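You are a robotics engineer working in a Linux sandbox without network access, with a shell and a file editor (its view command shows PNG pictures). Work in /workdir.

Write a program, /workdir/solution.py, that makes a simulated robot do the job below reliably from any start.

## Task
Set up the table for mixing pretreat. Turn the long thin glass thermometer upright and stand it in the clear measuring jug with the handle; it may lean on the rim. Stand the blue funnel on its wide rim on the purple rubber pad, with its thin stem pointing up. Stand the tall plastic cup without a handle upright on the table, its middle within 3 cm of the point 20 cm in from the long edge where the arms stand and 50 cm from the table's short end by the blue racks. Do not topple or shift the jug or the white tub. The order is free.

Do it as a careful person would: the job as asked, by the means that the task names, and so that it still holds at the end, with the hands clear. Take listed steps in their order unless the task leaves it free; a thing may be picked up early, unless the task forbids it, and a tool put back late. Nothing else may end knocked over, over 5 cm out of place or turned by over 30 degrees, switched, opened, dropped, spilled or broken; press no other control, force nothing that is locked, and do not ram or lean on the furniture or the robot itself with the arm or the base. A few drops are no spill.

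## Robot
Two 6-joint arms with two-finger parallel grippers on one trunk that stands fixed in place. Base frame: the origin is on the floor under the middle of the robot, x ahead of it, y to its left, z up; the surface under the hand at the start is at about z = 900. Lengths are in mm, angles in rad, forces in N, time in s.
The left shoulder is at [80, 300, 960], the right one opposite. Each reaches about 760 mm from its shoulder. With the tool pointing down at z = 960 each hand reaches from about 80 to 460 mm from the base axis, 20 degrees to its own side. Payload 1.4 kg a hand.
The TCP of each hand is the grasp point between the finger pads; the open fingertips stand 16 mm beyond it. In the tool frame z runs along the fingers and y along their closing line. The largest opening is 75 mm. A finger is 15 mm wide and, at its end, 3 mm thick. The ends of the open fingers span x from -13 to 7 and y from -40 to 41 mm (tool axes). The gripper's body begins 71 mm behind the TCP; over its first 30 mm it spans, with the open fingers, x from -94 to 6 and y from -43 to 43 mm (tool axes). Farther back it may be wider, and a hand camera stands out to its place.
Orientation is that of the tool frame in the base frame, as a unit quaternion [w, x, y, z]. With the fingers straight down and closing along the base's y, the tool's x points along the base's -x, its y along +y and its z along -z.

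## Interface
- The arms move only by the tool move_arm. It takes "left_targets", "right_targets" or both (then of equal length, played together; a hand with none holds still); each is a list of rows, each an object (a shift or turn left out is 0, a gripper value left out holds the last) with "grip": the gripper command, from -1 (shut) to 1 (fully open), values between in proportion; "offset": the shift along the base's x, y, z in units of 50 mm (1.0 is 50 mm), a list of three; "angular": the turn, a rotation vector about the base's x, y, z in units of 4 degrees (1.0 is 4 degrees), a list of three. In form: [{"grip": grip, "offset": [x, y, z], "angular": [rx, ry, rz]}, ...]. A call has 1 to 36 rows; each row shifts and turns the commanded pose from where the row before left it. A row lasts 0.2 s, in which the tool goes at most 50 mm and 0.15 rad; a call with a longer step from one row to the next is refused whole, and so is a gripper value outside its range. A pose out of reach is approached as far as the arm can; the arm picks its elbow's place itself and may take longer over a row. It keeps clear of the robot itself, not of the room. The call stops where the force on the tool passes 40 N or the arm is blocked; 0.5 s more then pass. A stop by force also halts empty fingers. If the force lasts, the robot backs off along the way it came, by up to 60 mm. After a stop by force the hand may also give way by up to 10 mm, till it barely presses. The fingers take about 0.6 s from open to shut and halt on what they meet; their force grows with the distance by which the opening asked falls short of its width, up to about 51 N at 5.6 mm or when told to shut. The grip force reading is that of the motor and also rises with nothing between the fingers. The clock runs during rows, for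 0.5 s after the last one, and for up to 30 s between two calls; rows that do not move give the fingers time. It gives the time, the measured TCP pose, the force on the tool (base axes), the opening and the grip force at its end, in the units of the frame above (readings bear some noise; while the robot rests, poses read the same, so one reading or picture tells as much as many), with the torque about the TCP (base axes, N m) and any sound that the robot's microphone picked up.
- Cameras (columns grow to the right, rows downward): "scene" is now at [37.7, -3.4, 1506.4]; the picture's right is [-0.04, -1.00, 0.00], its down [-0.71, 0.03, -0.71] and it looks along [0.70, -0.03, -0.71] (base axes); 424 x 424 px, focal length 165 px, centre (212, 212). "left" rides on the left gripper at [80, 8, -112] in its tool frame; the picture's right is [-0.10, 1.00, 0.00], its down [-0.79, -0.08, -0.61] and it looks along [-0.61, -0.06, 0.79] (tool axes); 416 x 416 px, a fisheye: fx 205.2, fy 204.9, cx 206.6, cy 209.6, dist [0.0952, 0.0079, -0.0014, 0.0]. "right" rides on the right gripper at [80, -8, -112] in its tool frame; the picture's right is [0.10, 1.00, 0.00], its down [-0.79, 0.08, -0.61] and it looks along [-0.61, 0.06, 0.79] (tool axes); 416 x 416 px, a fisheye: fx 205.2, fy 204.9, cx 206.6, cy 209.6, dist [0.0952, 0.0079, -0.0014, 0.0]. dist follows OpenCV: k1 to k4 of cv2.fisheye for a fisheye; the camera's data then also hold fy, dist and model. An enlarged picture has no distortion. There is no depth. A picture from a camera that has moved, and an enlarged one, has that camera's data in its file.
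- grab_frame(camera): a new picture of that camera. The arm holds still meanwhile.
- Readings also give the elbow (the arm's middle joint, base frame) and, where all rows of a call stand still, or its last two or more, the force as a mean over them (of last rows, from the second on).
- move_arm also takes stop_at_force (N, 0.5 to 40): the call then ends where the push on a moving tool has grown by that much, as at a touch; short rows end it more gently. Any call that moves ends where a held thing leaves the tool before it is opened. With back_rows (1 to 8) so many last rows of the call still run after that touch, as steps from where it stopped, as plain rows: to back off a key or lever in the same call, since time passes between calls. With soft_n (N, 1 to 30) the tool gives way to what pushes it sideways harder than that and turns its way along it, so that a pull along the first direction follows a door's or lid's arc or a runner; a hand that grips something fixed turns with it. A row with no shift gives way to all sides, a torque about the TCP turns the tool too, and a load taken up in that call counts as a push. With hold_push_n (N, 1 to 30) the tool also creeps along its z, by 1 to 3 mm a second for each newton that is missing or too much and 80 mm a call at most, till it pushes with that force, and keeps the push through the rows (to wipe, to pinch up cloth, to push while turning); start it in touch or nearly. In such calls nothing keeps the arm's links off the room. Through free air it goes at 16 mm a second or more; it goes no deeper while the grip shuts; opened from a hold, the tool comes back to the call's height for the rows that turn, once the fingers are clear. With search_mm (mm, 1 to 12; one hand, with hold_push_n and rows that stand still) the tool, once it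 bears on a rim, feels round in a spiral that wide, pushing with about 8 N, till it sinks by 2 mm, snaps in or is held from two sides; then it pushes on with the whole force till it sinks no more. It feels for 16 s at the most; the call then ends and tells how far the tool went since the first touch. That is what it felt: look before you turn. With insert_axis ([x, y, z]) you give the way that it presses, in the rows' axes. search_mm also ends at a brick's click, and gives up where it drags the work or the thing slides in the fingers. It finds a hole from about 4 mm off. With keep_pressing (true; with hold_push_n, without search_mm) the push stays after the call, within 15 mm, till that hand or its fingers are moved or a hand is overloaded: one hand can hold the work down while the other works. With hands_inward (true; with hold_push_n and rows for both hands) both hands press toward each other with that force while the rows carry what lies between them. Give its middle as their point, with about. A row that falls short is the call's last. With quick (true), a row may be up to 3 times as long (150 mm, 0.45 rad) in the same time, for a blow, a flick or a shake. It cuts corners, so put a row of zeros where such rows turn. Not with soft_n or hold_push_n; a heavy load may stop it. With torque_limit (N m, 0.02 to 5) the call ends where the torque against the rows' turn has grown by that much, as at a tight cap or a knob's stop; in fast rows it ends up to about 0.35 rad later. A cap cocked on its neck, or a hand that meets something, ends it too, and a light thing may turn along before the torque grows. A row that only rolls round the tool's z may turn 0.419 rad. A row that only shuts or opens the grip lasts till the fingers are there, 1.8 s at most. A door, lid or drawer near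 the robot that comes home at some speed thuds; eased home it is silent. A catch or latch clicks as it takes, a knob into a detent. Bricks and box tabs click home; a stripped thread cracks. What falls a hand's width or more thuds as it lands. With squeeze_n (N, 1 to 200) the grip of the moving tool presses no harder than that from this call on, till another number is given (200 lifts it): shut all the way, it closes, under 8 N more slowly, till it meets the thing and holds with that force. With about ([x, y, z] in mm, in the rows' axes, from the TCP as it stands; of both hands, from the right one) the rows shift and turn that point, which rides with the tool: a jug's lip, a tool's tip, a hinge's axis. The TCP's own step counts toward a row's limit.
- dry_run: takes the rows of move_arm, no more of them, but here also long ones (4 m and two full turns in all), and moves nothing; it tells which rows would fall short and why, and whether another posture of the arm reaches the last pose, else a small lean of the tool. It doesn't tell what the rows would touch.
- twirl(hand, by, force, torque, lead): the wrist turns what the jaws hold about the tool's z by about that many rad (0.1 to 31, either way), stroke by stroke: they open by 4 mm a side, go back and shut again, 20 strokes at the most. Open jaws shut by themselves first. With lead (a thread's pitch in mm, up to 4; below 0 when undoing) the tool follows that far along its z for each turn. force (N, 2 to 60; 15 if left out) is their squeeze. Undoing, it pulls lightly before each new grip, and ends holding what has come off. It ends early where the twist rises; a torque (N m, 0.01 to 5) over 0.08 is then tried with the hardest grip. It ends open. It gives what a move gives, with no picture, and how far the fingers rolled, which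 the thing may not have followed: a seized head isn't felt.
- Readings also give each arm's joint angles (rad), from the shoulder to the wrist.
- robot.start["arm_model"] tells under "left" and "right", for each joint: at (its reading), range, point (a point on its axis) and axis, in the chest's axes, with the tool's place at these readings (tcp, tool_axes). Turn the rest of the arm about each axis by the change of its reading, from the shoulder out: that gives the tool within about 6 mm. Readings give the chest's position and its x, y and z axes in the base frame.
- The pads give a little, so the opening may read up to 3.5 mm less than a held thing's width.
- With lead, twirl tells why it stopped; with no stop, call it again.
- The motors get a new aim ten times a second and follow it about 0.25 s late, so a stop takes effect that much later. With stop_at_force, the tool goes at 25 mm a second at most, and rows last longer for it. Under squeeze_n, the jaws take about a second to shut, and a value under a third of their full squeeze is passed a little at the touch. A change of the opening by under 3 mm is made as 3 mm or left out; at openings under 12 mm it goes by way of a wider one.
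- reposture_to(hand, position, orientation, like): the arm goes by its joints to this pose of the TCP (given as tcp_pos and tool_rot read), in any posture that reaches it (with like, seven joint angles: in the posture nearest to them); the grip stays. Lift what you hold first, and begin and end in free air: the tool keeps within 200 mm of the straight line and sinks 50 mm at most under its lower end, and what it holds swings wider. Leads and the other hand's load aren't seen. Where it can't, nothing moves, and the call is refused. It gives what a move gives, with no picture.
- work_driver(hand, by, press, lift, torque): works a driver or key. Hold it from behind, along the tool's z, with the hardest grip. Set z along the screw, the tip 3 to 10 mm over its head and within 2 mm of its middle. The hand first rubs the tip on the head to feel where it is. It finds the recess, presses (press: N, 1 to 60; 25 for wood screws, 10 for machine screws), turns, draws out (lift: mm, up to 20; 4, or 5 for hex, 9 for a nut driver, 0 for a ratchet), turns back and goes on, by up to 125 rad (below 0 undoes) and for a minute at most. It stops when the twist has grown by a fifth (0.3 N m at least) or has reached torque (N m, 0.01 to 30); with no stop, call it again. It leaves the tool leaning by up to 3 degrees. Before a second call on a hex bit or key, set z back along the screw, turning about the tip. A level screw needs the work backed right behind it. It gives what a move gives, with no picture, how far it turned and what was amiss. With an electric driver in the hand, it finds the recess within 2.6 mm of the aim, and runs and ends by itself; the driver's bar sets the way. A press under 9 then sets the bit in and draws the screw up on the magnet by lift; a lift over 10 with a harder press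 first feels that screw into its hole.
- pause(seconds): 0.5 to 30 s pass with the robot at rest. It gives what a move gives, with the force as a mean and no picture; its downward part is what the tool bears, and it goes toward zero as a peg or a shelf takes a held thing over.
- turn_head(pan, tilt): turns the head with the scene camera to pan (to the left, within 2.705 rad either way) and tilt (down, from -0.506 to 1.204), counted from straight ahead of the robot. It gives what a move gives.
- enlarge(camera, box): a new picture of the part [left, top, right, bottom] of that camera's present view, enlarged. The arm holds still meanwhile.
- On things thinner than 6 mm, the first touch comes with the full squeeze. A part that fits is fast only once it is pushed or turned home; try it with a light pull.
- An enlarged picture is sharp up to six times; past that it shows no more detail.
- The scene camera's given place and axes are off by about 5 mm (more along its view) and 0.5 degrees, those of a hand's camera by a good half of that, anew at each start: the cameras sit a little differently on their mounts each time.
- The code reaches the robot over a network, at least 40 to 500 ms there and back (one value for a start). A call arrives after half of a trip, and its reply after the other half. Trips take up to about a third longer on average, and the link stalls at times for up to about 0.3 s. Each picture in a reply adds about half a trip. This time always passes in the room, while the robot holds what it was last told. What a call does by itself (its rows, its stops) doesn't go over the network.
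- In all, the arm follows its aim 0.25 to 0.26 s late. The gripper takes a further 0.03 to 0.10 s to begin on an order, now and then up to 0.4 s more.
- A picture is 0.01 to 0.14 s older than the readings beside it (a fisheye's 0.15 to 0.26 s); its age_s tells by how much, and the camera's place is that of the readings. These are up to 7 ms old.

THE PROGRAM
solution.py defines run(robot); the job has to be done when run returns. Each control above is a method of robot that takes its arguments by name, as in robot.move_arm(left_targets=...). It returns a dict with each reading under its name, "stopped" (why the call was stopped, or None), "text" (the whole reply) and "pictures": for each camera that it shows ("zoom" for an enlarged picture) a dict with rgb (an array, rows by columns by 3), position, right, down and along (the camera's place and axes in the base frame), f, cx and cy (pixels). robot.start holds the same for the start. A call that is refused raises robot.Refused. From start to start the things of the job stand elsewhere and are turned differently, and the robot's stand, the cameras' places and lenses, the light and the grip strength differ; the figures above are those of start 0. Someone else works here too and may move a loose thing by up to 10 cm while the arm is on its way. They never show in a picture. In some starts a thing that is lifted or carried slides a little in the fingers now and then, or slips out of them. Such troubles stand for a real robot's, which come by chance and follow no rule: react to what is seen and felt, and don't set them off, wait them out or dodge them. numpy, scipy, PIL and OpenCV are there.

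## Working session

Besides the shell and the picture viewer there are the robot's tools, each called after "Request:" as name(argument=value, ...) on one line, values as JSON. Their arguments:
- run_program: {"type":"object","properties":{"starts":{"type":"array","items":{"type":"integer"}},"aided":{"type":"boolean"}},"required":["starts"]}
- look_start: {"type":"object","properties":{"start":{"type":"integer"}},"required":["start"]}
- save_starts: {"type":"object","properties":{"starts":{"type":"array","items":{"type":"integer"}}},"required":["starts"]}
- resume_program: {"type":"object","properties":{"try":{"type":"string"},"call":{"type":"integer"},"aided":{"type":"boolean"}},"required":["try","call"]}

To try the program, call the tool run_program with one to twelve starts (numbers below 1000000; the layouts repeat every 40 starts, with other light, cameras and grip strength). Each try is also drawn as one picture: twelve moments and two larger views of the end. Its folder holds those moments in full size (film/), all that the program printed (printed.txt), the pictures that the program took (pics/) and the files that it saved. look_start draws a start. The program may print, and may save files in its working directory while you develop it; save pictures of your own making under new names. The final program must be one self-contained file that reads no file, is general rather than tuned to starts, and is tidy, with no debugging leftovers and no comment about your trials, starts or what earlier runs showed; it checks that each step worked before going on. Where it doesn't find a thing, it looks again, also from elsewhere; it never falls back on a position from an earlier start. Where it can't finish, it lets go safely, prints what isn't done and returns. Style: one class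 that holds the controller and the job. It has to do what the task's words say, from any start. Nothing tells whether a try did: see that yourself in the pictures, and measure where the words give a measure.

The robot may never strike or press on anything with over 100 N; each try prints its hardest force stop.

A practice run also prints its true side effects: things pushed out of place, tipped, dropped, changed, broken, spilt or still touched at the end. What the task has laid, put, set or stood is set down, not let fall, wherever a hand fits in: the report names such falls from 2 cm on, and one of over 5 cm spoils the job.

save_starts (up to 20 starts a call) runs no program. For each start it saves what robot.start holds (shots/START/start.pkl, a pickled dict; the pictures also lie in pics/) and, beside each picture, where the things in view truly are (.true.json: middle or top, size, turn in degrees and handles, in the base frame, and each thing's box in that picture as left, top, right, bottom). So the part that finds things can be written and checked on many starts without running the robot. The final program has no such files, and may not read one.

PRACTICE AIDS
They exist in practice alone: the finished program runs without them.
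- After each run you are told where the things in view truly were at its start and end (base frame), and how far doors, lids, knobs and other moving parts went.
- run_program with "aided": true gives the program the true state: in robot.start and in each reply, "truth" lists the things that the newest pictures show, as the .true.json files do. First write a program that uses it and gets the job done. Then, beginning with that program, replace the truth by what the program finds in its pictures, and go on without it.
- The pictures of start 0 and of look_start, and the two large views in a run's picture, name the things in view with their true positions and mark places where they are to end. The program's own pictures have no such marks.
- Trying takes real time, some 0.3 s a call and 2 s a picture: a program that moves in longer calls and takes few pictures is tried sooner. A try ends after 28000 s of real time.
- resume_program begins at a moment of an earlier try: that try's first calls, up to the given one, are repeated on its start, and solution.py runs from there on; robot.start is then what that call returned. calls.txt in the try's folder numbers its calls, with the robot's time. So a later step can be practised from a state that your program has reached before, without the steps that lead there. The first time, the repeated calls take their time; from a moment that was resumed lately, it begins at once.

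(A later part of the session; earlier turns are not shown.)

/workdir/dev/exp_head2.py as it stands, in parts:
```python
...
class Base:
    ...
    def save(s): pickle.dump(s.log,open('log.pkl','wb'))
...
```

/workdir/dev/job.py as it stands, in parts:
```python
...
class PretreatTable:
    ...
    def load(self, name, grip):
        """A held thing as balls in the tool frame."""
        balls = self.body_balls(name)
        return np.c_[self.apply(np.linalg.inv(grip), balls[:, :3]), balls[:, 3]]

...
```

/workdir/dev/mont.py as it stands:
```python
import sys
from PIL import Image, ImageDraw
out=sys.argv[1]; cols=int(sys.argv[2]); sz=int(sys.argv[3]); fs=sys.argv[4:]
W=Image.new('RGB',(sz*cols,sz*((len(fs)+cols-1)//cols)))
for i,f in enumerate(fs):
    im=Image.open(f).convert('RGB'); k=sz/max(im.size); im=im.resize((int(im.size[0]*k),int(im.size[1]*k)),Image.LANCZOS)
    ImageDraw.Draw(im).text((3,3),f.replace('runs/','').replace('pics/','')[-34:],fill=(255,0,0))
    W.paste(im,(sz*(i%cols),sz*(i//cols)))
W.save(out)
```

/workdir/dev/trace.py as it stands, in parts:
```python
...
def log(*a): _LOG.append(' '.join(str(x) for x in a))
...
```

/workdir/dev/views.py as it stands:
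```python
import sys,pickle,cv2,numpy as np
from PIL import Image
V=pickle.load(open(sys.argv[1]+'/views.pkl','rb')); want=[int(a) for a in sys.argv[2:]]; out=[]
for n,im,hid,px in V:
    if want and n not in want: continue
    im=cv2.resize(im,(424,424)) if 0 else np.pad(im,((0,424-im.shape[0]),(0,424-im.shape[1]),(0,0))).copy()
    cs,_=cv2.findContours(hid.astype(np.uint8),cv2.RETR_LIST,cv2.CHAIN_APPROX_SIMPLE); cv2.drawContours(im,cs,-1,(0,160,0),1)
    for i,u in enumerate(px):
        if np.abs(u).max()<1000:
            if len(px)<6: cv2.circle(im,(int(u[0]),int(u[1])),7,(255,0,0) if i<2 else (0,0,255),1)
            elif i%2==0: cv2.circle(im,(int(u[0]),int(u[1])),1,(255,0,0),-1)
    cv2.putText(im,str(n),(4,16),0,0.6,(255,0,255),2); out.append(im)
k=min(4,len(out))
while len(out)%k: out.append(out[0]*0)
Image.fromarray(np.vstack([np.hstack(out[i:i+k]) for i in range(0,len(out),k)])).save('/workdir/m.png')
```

```bash
cd /workdir && cat runs/014_start0/log.txt; python3 dev/views.py runs/014_start0
```

```text
#9 14s SURVEY {'pad': [500, 300, 912, -83, 56, 0], 'rod': [344, 12, 905, 71, -70, 0], 'funnel': [692, -6, 900], 'cup': [679, 376, 900], 'jug': [608, -335, 900], 'tub': [965, 170, 900]} []
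#9 14s MAKE cup left cost 0.2 tilt 32 [ -1.8  47.  137. ] to [501.9  -2.4 900. ]
#12 26s   sight [-0.4  0.3  0.   0.4 -1.   1.9] [-2.9 -0.5] [77.2 99.3 65.5] tcp moves [-0.5 -0.2 -4. ] TRUE [677.0, 376.0, 970.0] y-126.0 t0 z[900.0, 1040.0]
#13 30s     settle [ 650.2  417.8 1072.4] err [-2.   0.3 -0.4] calls 1 F [-6.6, -1.4, -3.6]
#14 30s   sight [-0.6  0.3 -0.   0.5 -0.9  1.9] [-0.9  0.3] [70.4 95.2 39.3] tcp moves [ 0.  -1.8  0.1] TRUE [677.0, 376.0, 970.0] y-126.0 t0 z[900.0, 1040.0]
#17 35s     settle [ 660.9  420.6 1037. ] err [ 0.3 -0.2 -1.3] calls 3 F [-5.5, -1.5, -0.5]
#18 38s   shut w 5.1 26.2
#19 40s     settle [ 651.   418.6 1059. ] err [ 0.  -0.6 -4.3] calls 1 F [3.5, 0.6, 1.1]
#20 40s   held [-4.4  2.9  3.9] [-6.3  0.3] [58.8] True w 5.1 TRUE [667.0, 376.0, 987.0] y-126.0 t1 z[916.0, 1059.0]
#22 46s   held [-3.   3.   2.2] [-5.5 -2.6] [57.] True w 5.1 TRUE [500.0, 9.0, 986.0] y-166.0 t1 z[915.0, 1058.0]
#23 49s     settle [ 521.4   37.3 1042.4] err [-0.4  1.1 -0.1] calls 1 F [-4.4, 3.7, -3.0]
#26 52s     settle [ 521.4   37.3 1032.9] err [ 3.1 -1.4  6. ] calls 3 F [-3.4, 2.6, -1.5]
#28 56s     settle [ 511.    42.4 1070. ] err [ 0.4  0.6 -4.8] calls 1 F [0.6, -0.1, -0.9]
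#32 62s SURVEY {'pad': [500, 300, 912, -83, 55, 0], 'jug': [608, -335, 900], 'tub': [965, 170, 900], 'rod': [345, 12, 905, 71, -70, 0], 'funnel': [692, -6, 900], 'cup': [510, 3, 900]} ['cup']
#32 62s MAKE funnel left cost 1.3 tilt 22 [ -1.9   0.  106.7] to [499.9 299.8 912. ]
#35 74s   sight [-0.4  0.5 -0.1  0.3 -1.   2.2] [-3.6 -0.4] [90.4  0.  82.1] tcp moves [ 2.2  2.4 -0.8] TRUE [686.0, -15.0, 962.0] y-116.0 t0 z[900.0, 1025.0]
#37 78s     settle [ 655.2   17.1 1028.5] err [-0.5  0.1 -0.1] calls 2 F [-6.1, 3.2, -1.4]
#38 78s   sight [-0.3  0.5 -0.2  0.4 -0.7  2.4] [-2.2  0.6] [85.1  0.  83.3] tcp moves [-0.2 -0.2 -0.1] TRUE [686.0, -15.0, 962.0] y-116.0 t0 z[900.0, 1025.0]
#43 85s     settle [ 684.9   -4.7 1006.7] err [1.1 0.7 3.1] calls 5 F [4.7, -1.1, 2.4]
#44 90s   shut w 15.9 18.4
#46 93s     settle [ 676.    -0.3 1028.7] err [-1.4  1.3 -1.6] calls 2 F [8.5, -2.8, 2.4]
#47 93s   held [-3.   0.9  0. ] [-2.1  0.1] [87.8] True w 15.9 TRUE [674.0, -11.0, 983.0] y-116.0 t1 z[920.0, 1046.0]
#49 98s   held [-3.1  0.8  0.5] [-2.1  0. ] [85.8] True w 15.9 TRUE [492.0, 286.0, 994.0] y-82.0 t0 z[931.0, 1057.0]
#51 101s     settle [ 501.1  298.9 1026.2] err [ 1.1 -0.7  1.5] calls 2 F [-2.9, -1.1, -3.3]
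#53 104s     settle [ 501.1  298.9 1016.7] err [ 0.8 -0.1  2.4] calls 2 F [-0.4, -1.0, 2.5]
#55 108s     settle [ 463.7  298.8 1039.8] err [1.1 0.1 0.9] calls 1 F [4.0, -1.0, 1.0]
#59 113s SURVEY {'pad': [500, 300, 912, -83, 55, 0], 'jug': [608, -335, 900], 'tub': [965, 170, 900], 'rod': [345, 12, 905, 71, -70, 0], 'funnel': [506, 297, 912], 'cup': [511, 3, 900]} ['cup', 'funnel']
#59 113s MAKE rod right cost 4.6 tilt 82 [205.   -1.6  11.4] to [ 608.4 -335.   900.     0.     0.     1. ]
#62 124s   sight [-0.1 -0.1 -0.1 -0.4  0.6  0.2] [-0.2  0.3] ['yellow'] tcp moves [ 2.6 -1.5  0.5] TRUE [449.0, -94.0, 905.0] y-45.0 t0 z[900.0, 911.0]
#63 127s     settle [ 479.4 -137.1  956.4] err [ 0.8 -1.6  1.1] calls 1 F [-9.2, -2.7, -2.8]
#64 127s   sight [-0.1 -0.1 -0.1 -0.4  0.7  0.2] [-0.   0.1] ['yellow'] tcp moves [ 0.2 -0.5  0.1] TRUE [449.0, -94.0, 905.0] y-45.0 t0 z[900.0, 911.0]
#65 129s     settle [ 488.7 -133.4  928.4] err [-0.4 -2.2 -0.3] calls 1 F [-3.7, -0.7, -0.3]
#67 134s     touch [ 488.7 -133.4  916.4] err [ 0.5 -1.1  4. ] calls 2 F [6.7, -0.3, 10.1]
#68 138s   shut w 10.2 23.6
#69 140s     settle [ 479.4 -137.   938.4] err [ 1.2 -1.5 -2.5] calls 1 F [11.6, 2.8, 1.0]
PRINT Moving the rod: the right arm stopped: stopped in row 5 (right hand): the held thing left the tool; the commanded pose is now the measured one
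#70 142s RECOVER stopped in row 5 (right hand): the held thing left the tool; the commanded pose is now the measured one
#77 152s SURVEY {'pad': [500, 299, 912, -83, 56, 0], 'jug': [608, -335, 900], 'tub': [965, 170, 900], 'rod': [317, -8, 905, 71, -71, 0], 'funnel': [506, 297, 912], 'cup': [511, 3, 900]} ['cup', 'funnel']
#77 152s MAKE rod right cost 3.4 tilt 90 [205.    0.   11.5] to [ 608.3 -335.   900.     0.     0.     1. ]
#80 161s   sight [-0.1 -0.1 -0.1 -0.4  0.7  0.2] [0. 0.] [] tcp moves [0. 0. 0.] TRUE [421.0, -115.0, 906.0] y-45.0 t180 z[900.0, 911.0]
PRINT Moving the rod: the right hand does not see the rod where it was
#80 161s RECOVER None
PRINT While backing out: a pose is beyond the right arm
#86 169s SURVEY {'pad': [500, 300, 912, -83, 55, 0], 'jug': [608, -335, 900], 'tub': [965, 170, 900], 'rod': [317, -9, 905, 71, -71, 0], 'funnel': [506, 297, 912], 'cup': [511, 3, 900]} ['cup', 'funnel']
#86 169s MAKE rod right cost 4.9 tilt 90 [205.    0.   11.5] to [ 608.3 -335.   900.     0.     0.     1. ]
#89 178s   sight [-0.1 -0.1 -0.1 -0.4  0.7  0.2] [0. 0.] [] tcp moves [0. 0. 0.] TRUE [421.0, -115.0, 906.0] y-45.0 t180 z[900.0, 911.0]
PRINT Moving the rod: the right hand does not see the rod where it was
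#89 178s RECOVER None
PRINT While backing out: a pose is beyond the right arm
#95 186s SURVEY {'pad': [500, 299, 912, -83, 56, 0], 'jug': [608, -335, 900], 'tub': [965, 170, 900], 'rod': [317, -8, 905, 71, -71, 0], 'funnel': [506, 297, 912], 'cup': [511, 3, 900]} ['cup', 'funnel']
#95 186s MAKE rod right cost 5.9 tilt 82 [205.   -1.6  11.4] to [ 608.4 -335.1  900.     0.     0.     1. ]
#98 196s   sight [-0.1 -0.1 -0.1 -0.5  0.6  0.2] [-0.  -0.1] ['yellow'] tcp moves [0.4 0.5 0.2] TRUE [421.0, -115.0, 906.0] y-45.0 t180 z[900.0, 911.0]
#99 198s     settle [ 451.4 -157.9  956.4] err [-0.  -2.   0.1] calls 1 F [-7.1, -2.5, -2.2]
#100 198s   sight [-0.1 -0.1 -0.1 -0.4  0.7  0.2] [0.1 0.1] ['yellow'] tcp moves [-0.6 -0.5 -0.2] TRUE [421.0, -115.0, 906.0] y-45.0 t180 z[900.0, 911.0]
#101 201s     settle [ 460.9 -154.4  928.4] err [-0.4 -0.7  1.3] calls 1 F [-2.1, -1.0, 0.5]
#103 206s     touch [ 460.9 -154.4  916.4] err [ 0.2 -0.5  3.7] calls 2 F [1.5, -1.2, 7.9]
#104 209s   shut w 10.2 23.0
#106 212s     settle [ 451.5 -157.8  938.4] err [0.4 0.2 1.8] calls 2 F [-2.4, -1.2, -2.4]
#109 222s   jug [-10.5   4.3  -0.1] [1.2 1.9] ['red', 'yellow'] end-jug [ -5.1   0.7 162.4] way [-12.7   2.2  99.2] mid [ 583.8 -330.7 1211.1] TRUE [581.0, -331.0, 1212.0] y173.0 t83 z[1063.0, 1362.0]
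#111 227s   jug [ 2.4  0.1 -0.5] [ 0.  -0.2] ['red', 'yellow'] end-jug [-10.2   1.   42. ] way [-14.2   0.1  99. ] mid [ 576.3 -333.5 1090.5] TRUE [574.0, -334.0, 1092.0] y-178.0 t82 z[943.0, 1242.0]
#113 230s     settle [ 547.3 -337.7 1122.9] err [-0.9 -0.4  0.2] calls 2 F [0.4, 0.7, 2.2]
#114 231s     settle [ 547.3 -337.7 1111.9] err [-0.3  0.4 -0.2] calls 1 F [-0.2, 0.0, 2.5]
#133 241s SURVEY {'pad': [500, 299, 912, -83, 55, 0], 'jug': [608, -335, 900], 'tub': [965, 170, 900], 'funnel': [506, 297, 912], 'cup': [511, 3, 900]} ['cup', 'funnel']
PRINT Not done: the thermometer does not stand in the jug
```

View /workdir/runs/014_start0/film.png

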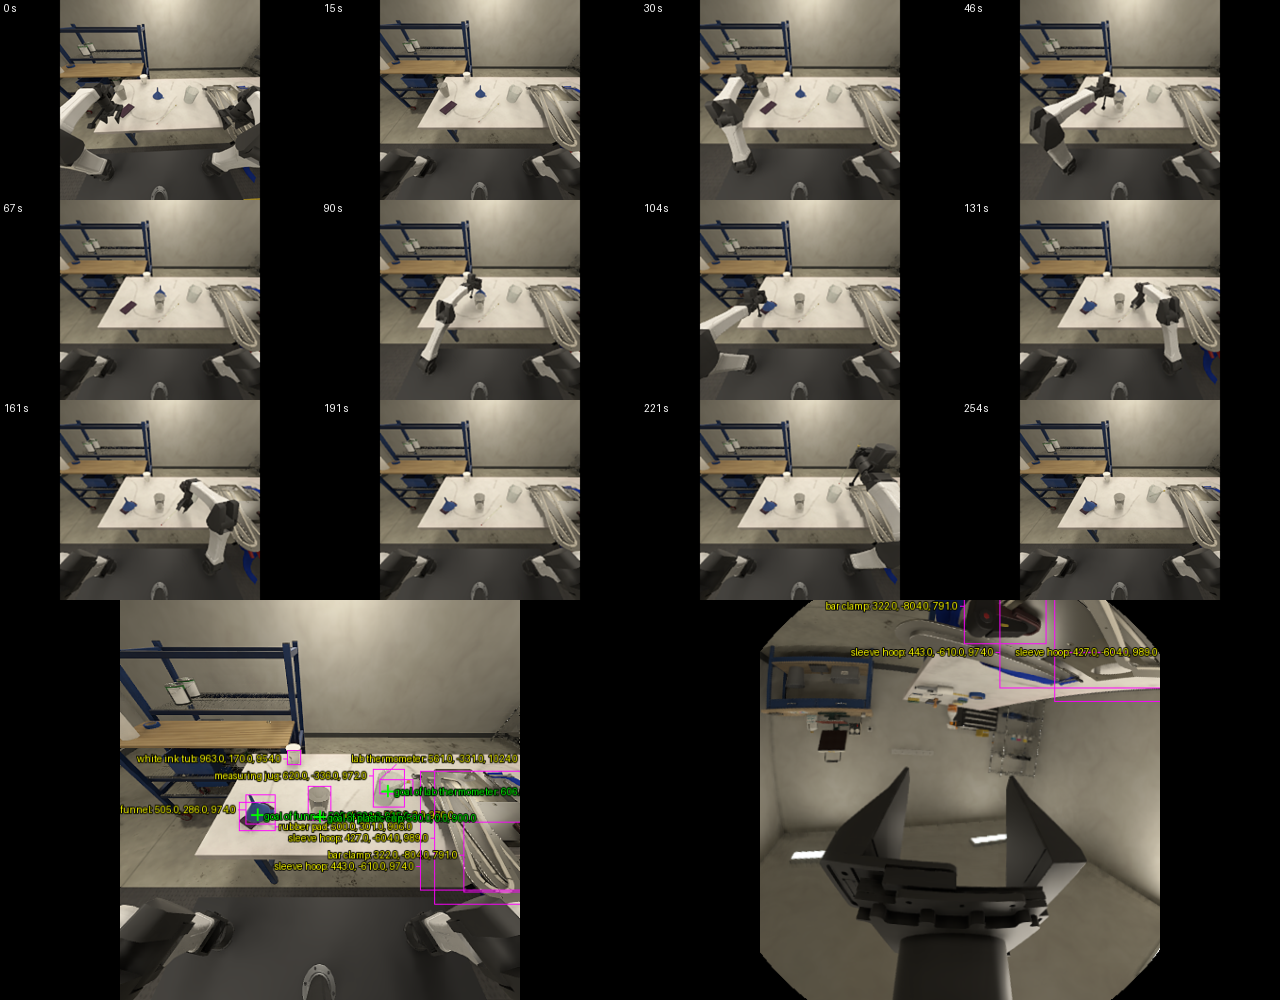

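View /workdir/m.png

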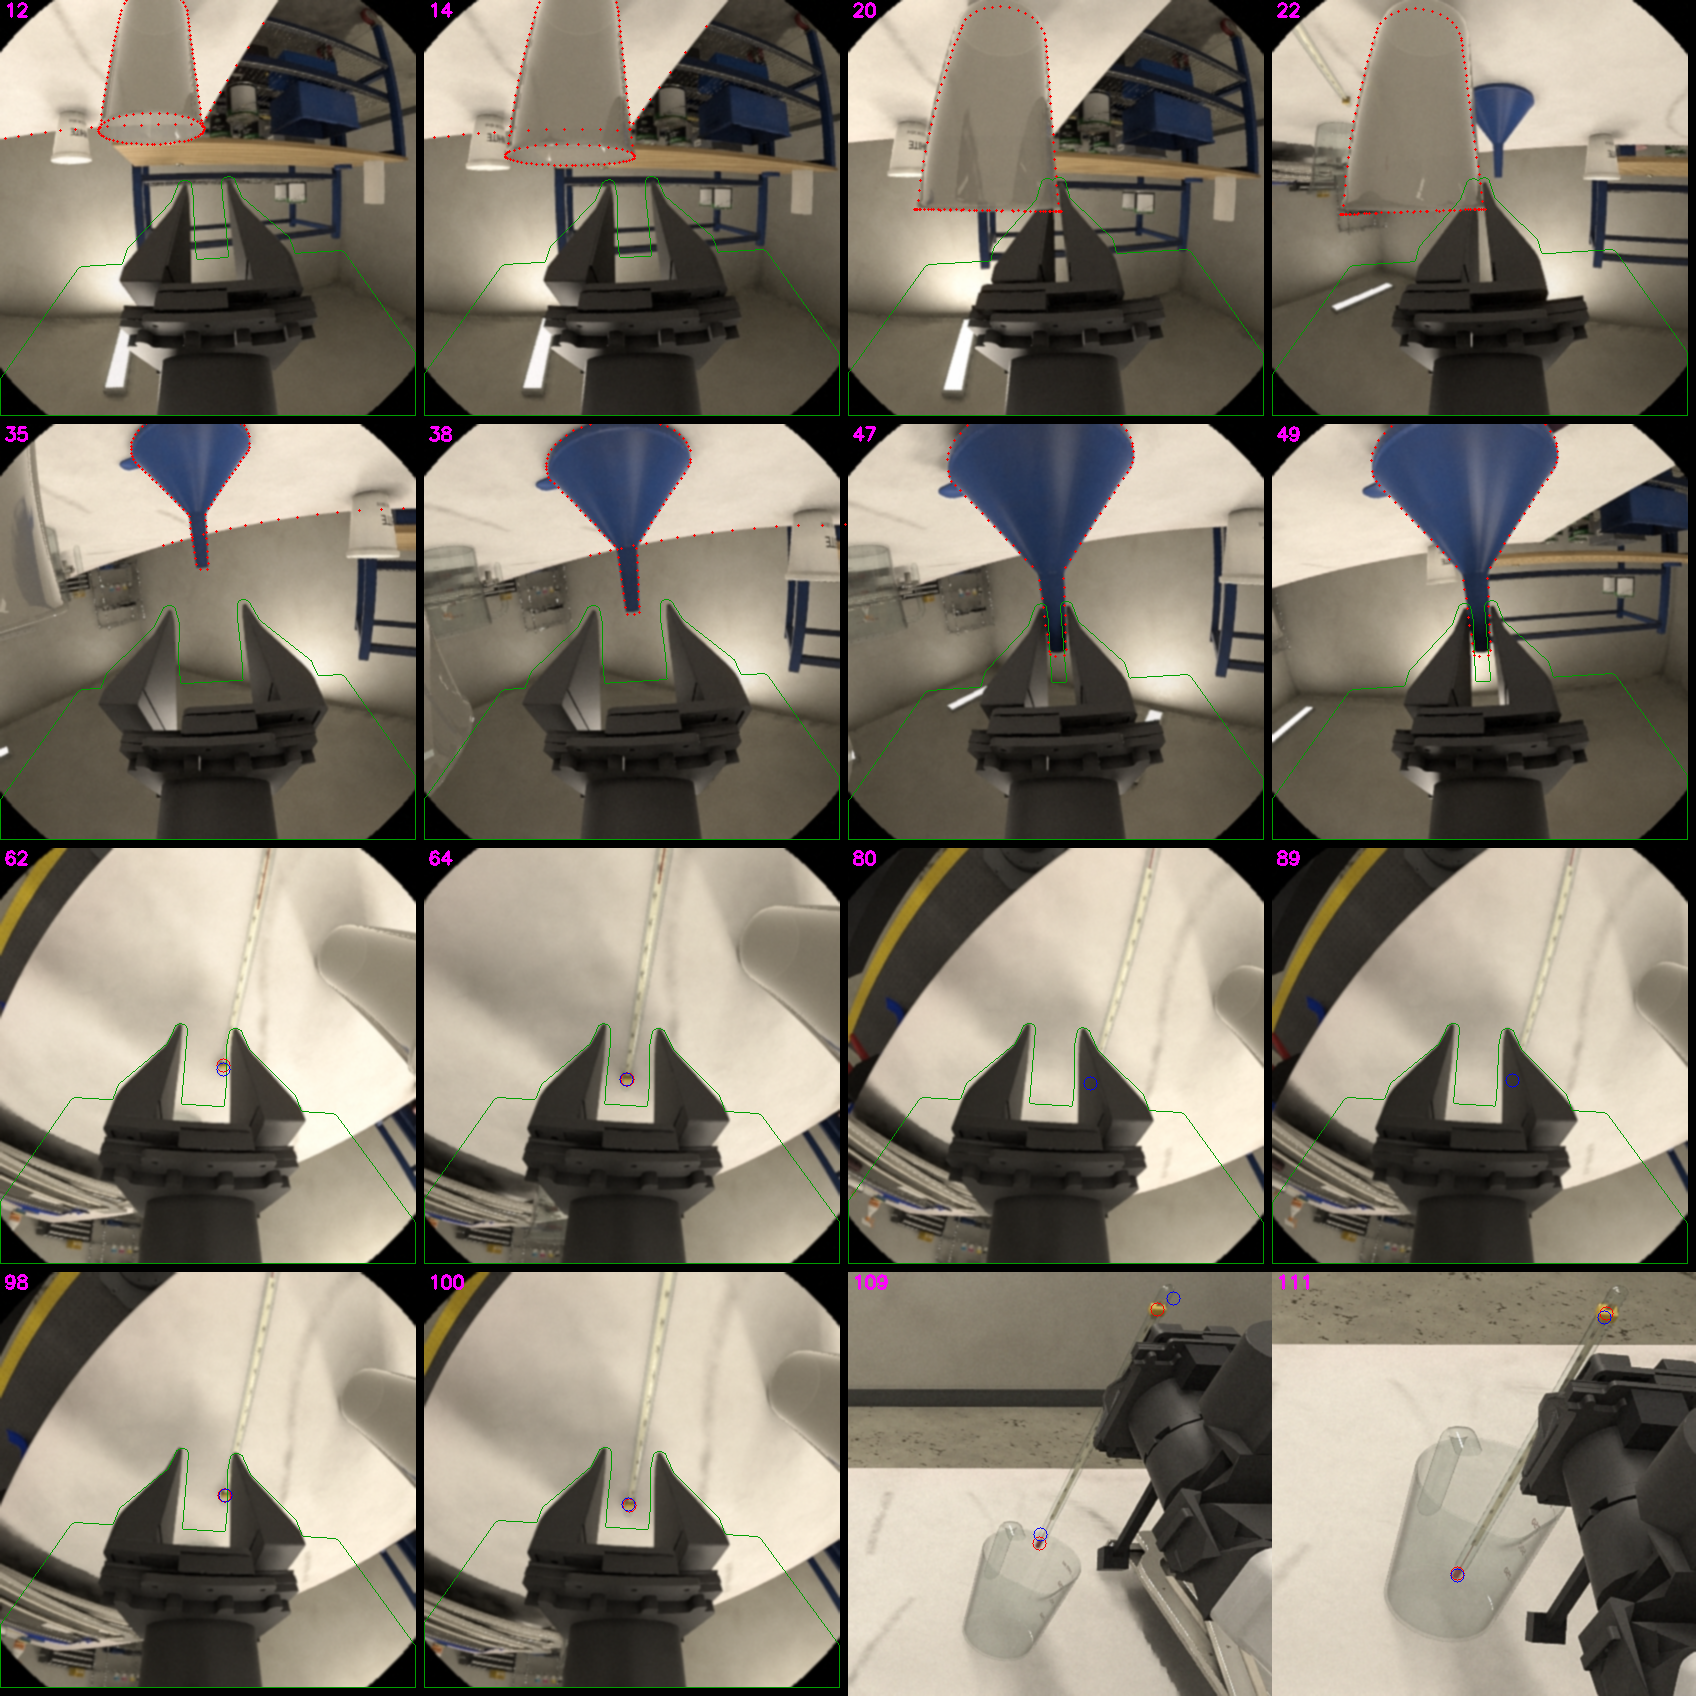

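```bash
cd /workdir && sed -n 58,82p runs/014_start0/calls.txt | cut -c1-260; ls runs/014_start0/pics | tail -22
```

```text
58 113.8 s enlarge
59 114.3 s enlarge
60 117.5 s move_arm
61 124.1 s move_arm
62 124.5 s grab_frame
63 127.0 s move_arm
64 127.3 s grab_frame
65 129.2 s move_arm
66 131.3 s move_arm
67 133.8 s move_arm
68 137.5 s move_arm
69 139.6 s move_arm
70 141.7 s move_arm
71 143.6 s move_arm
72 145.5 s move_arm
73 150.4 s move_arm
74 151.6 s reposture_to
75 152.0 s enlarge
76 152.6 s enlarge
77 153.1 s enlarge
78 156.0 s move_arm
79 160.9 s move_arm
80 161.3 s grab_frame
81 162.8 s move_arm
82 167.7 s move_arm
150_zoom.json
150_zoom.png
152_zoom.json
152_zoom.png
153_zoom.json
153_zoom.png
154_zoom.json
154_zoom.png
155_zoom.json
155_zoom.png
156_zoom.json
156_zoom.png
157_zoom.json
157_zoom.png
158_zoom.json
158_zoom.png
159_zoom.json
159_zoom.png
160_zoom.json
160_zoom.png
161_zoom.json
161_zoom.png
```

```bash
cd /workdir && python3 dev/mont.py m.png 2 640 runs/014_start0/pics/153_zoom.png runs/014_start0/pics/161_zoom.png; ls runs/014_start0/pics/*zoom.png | tail -14; ls runs/014_start0 runs/014_start0/film
```

```text
runs/014_start0/pics/147_zoom.png
runs/014_start0/pics/148_zoom.png
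runs/014_start0/pics/149_zoom.png
runs/014_start0/pics/150_zoom.png
runs/014_start0/pics/152_zoom.png
runs/014_start0/pics/153_zoom.png
runs/014_start0/pics/154_zoom.png
runs/014_start0/pics/155_zoom.png
runs/014_start0/pics/156_zoom.png
runs/014_start0/pics/157_zoom.png
runs/014_start0/pics/158_zoom.png
runs/014_start0/pics/159_zoom.png
runs/014_start0/pics/160_zoom.png
runs/014_start0/pics/161_zoom.png
runs/014_start0:
calls.txt
film
film.png
log.txt
pics
printed.txt
solution.py
views.pkl

runs/014_start0/film:
00_0s.png
01_15s.png
02_30s.png
03_46s.png
04_67s.png
05_90s.png
06_104s.png
07_131s.png
08_161s.png
09_191s.png
10_221s.png
11_254s.png
```

View /workdir/m.png

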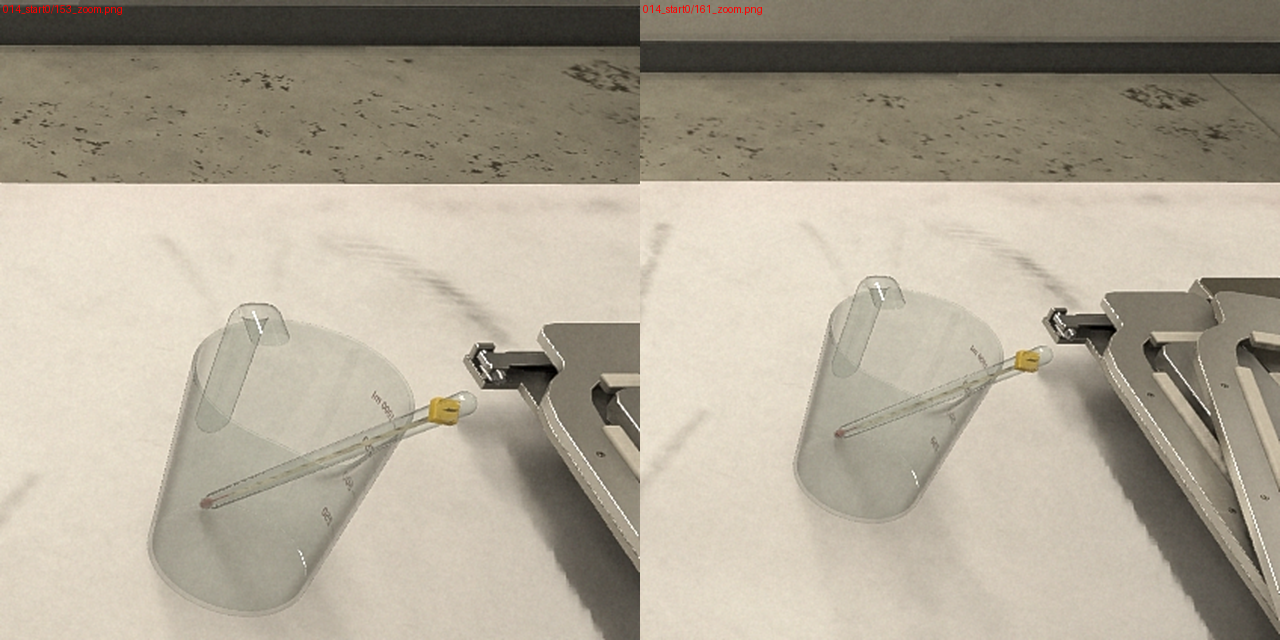

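```bash
cd /workdir && cat > dev/t20.py <<'E'
import sys,pickle,cv2,numpy as np
from PIL import Image
V=pickle.load(open(sys.argv[1]+'/views.pkl','rb')); want=[int(a) for a in sys.argv[2:]]; out=[]
for n,im,hid,px in V:
    if n not in want: continue
    L=np.log(im.astype(np.float32)+12); y=(L[...,0]*0.3+L[...,1]*0.7)-L[...,2]
    y=y-cv2.medianBlur((y*200+128).clip(0,255).astype(np.uint8),31).astype(np.float32)/200+128/200
    out.append(np.vstack([cv2.resize(im[:260,100:360],None,fx=2,fy=2,interpolation=cv2.INTER_CUBIC),np.repeat(cv2.resize((y*1000+60).clip(0,255).astype(np.uint8)[:260,100:360],None,fx=2,fy=2)[...,None],3,2)]))
Image.fromarray(np.hstack(out)).save('m.png')
E
python3 dev/t20.py runs/014_start0 62 64 80
```

```text
(no output)
```

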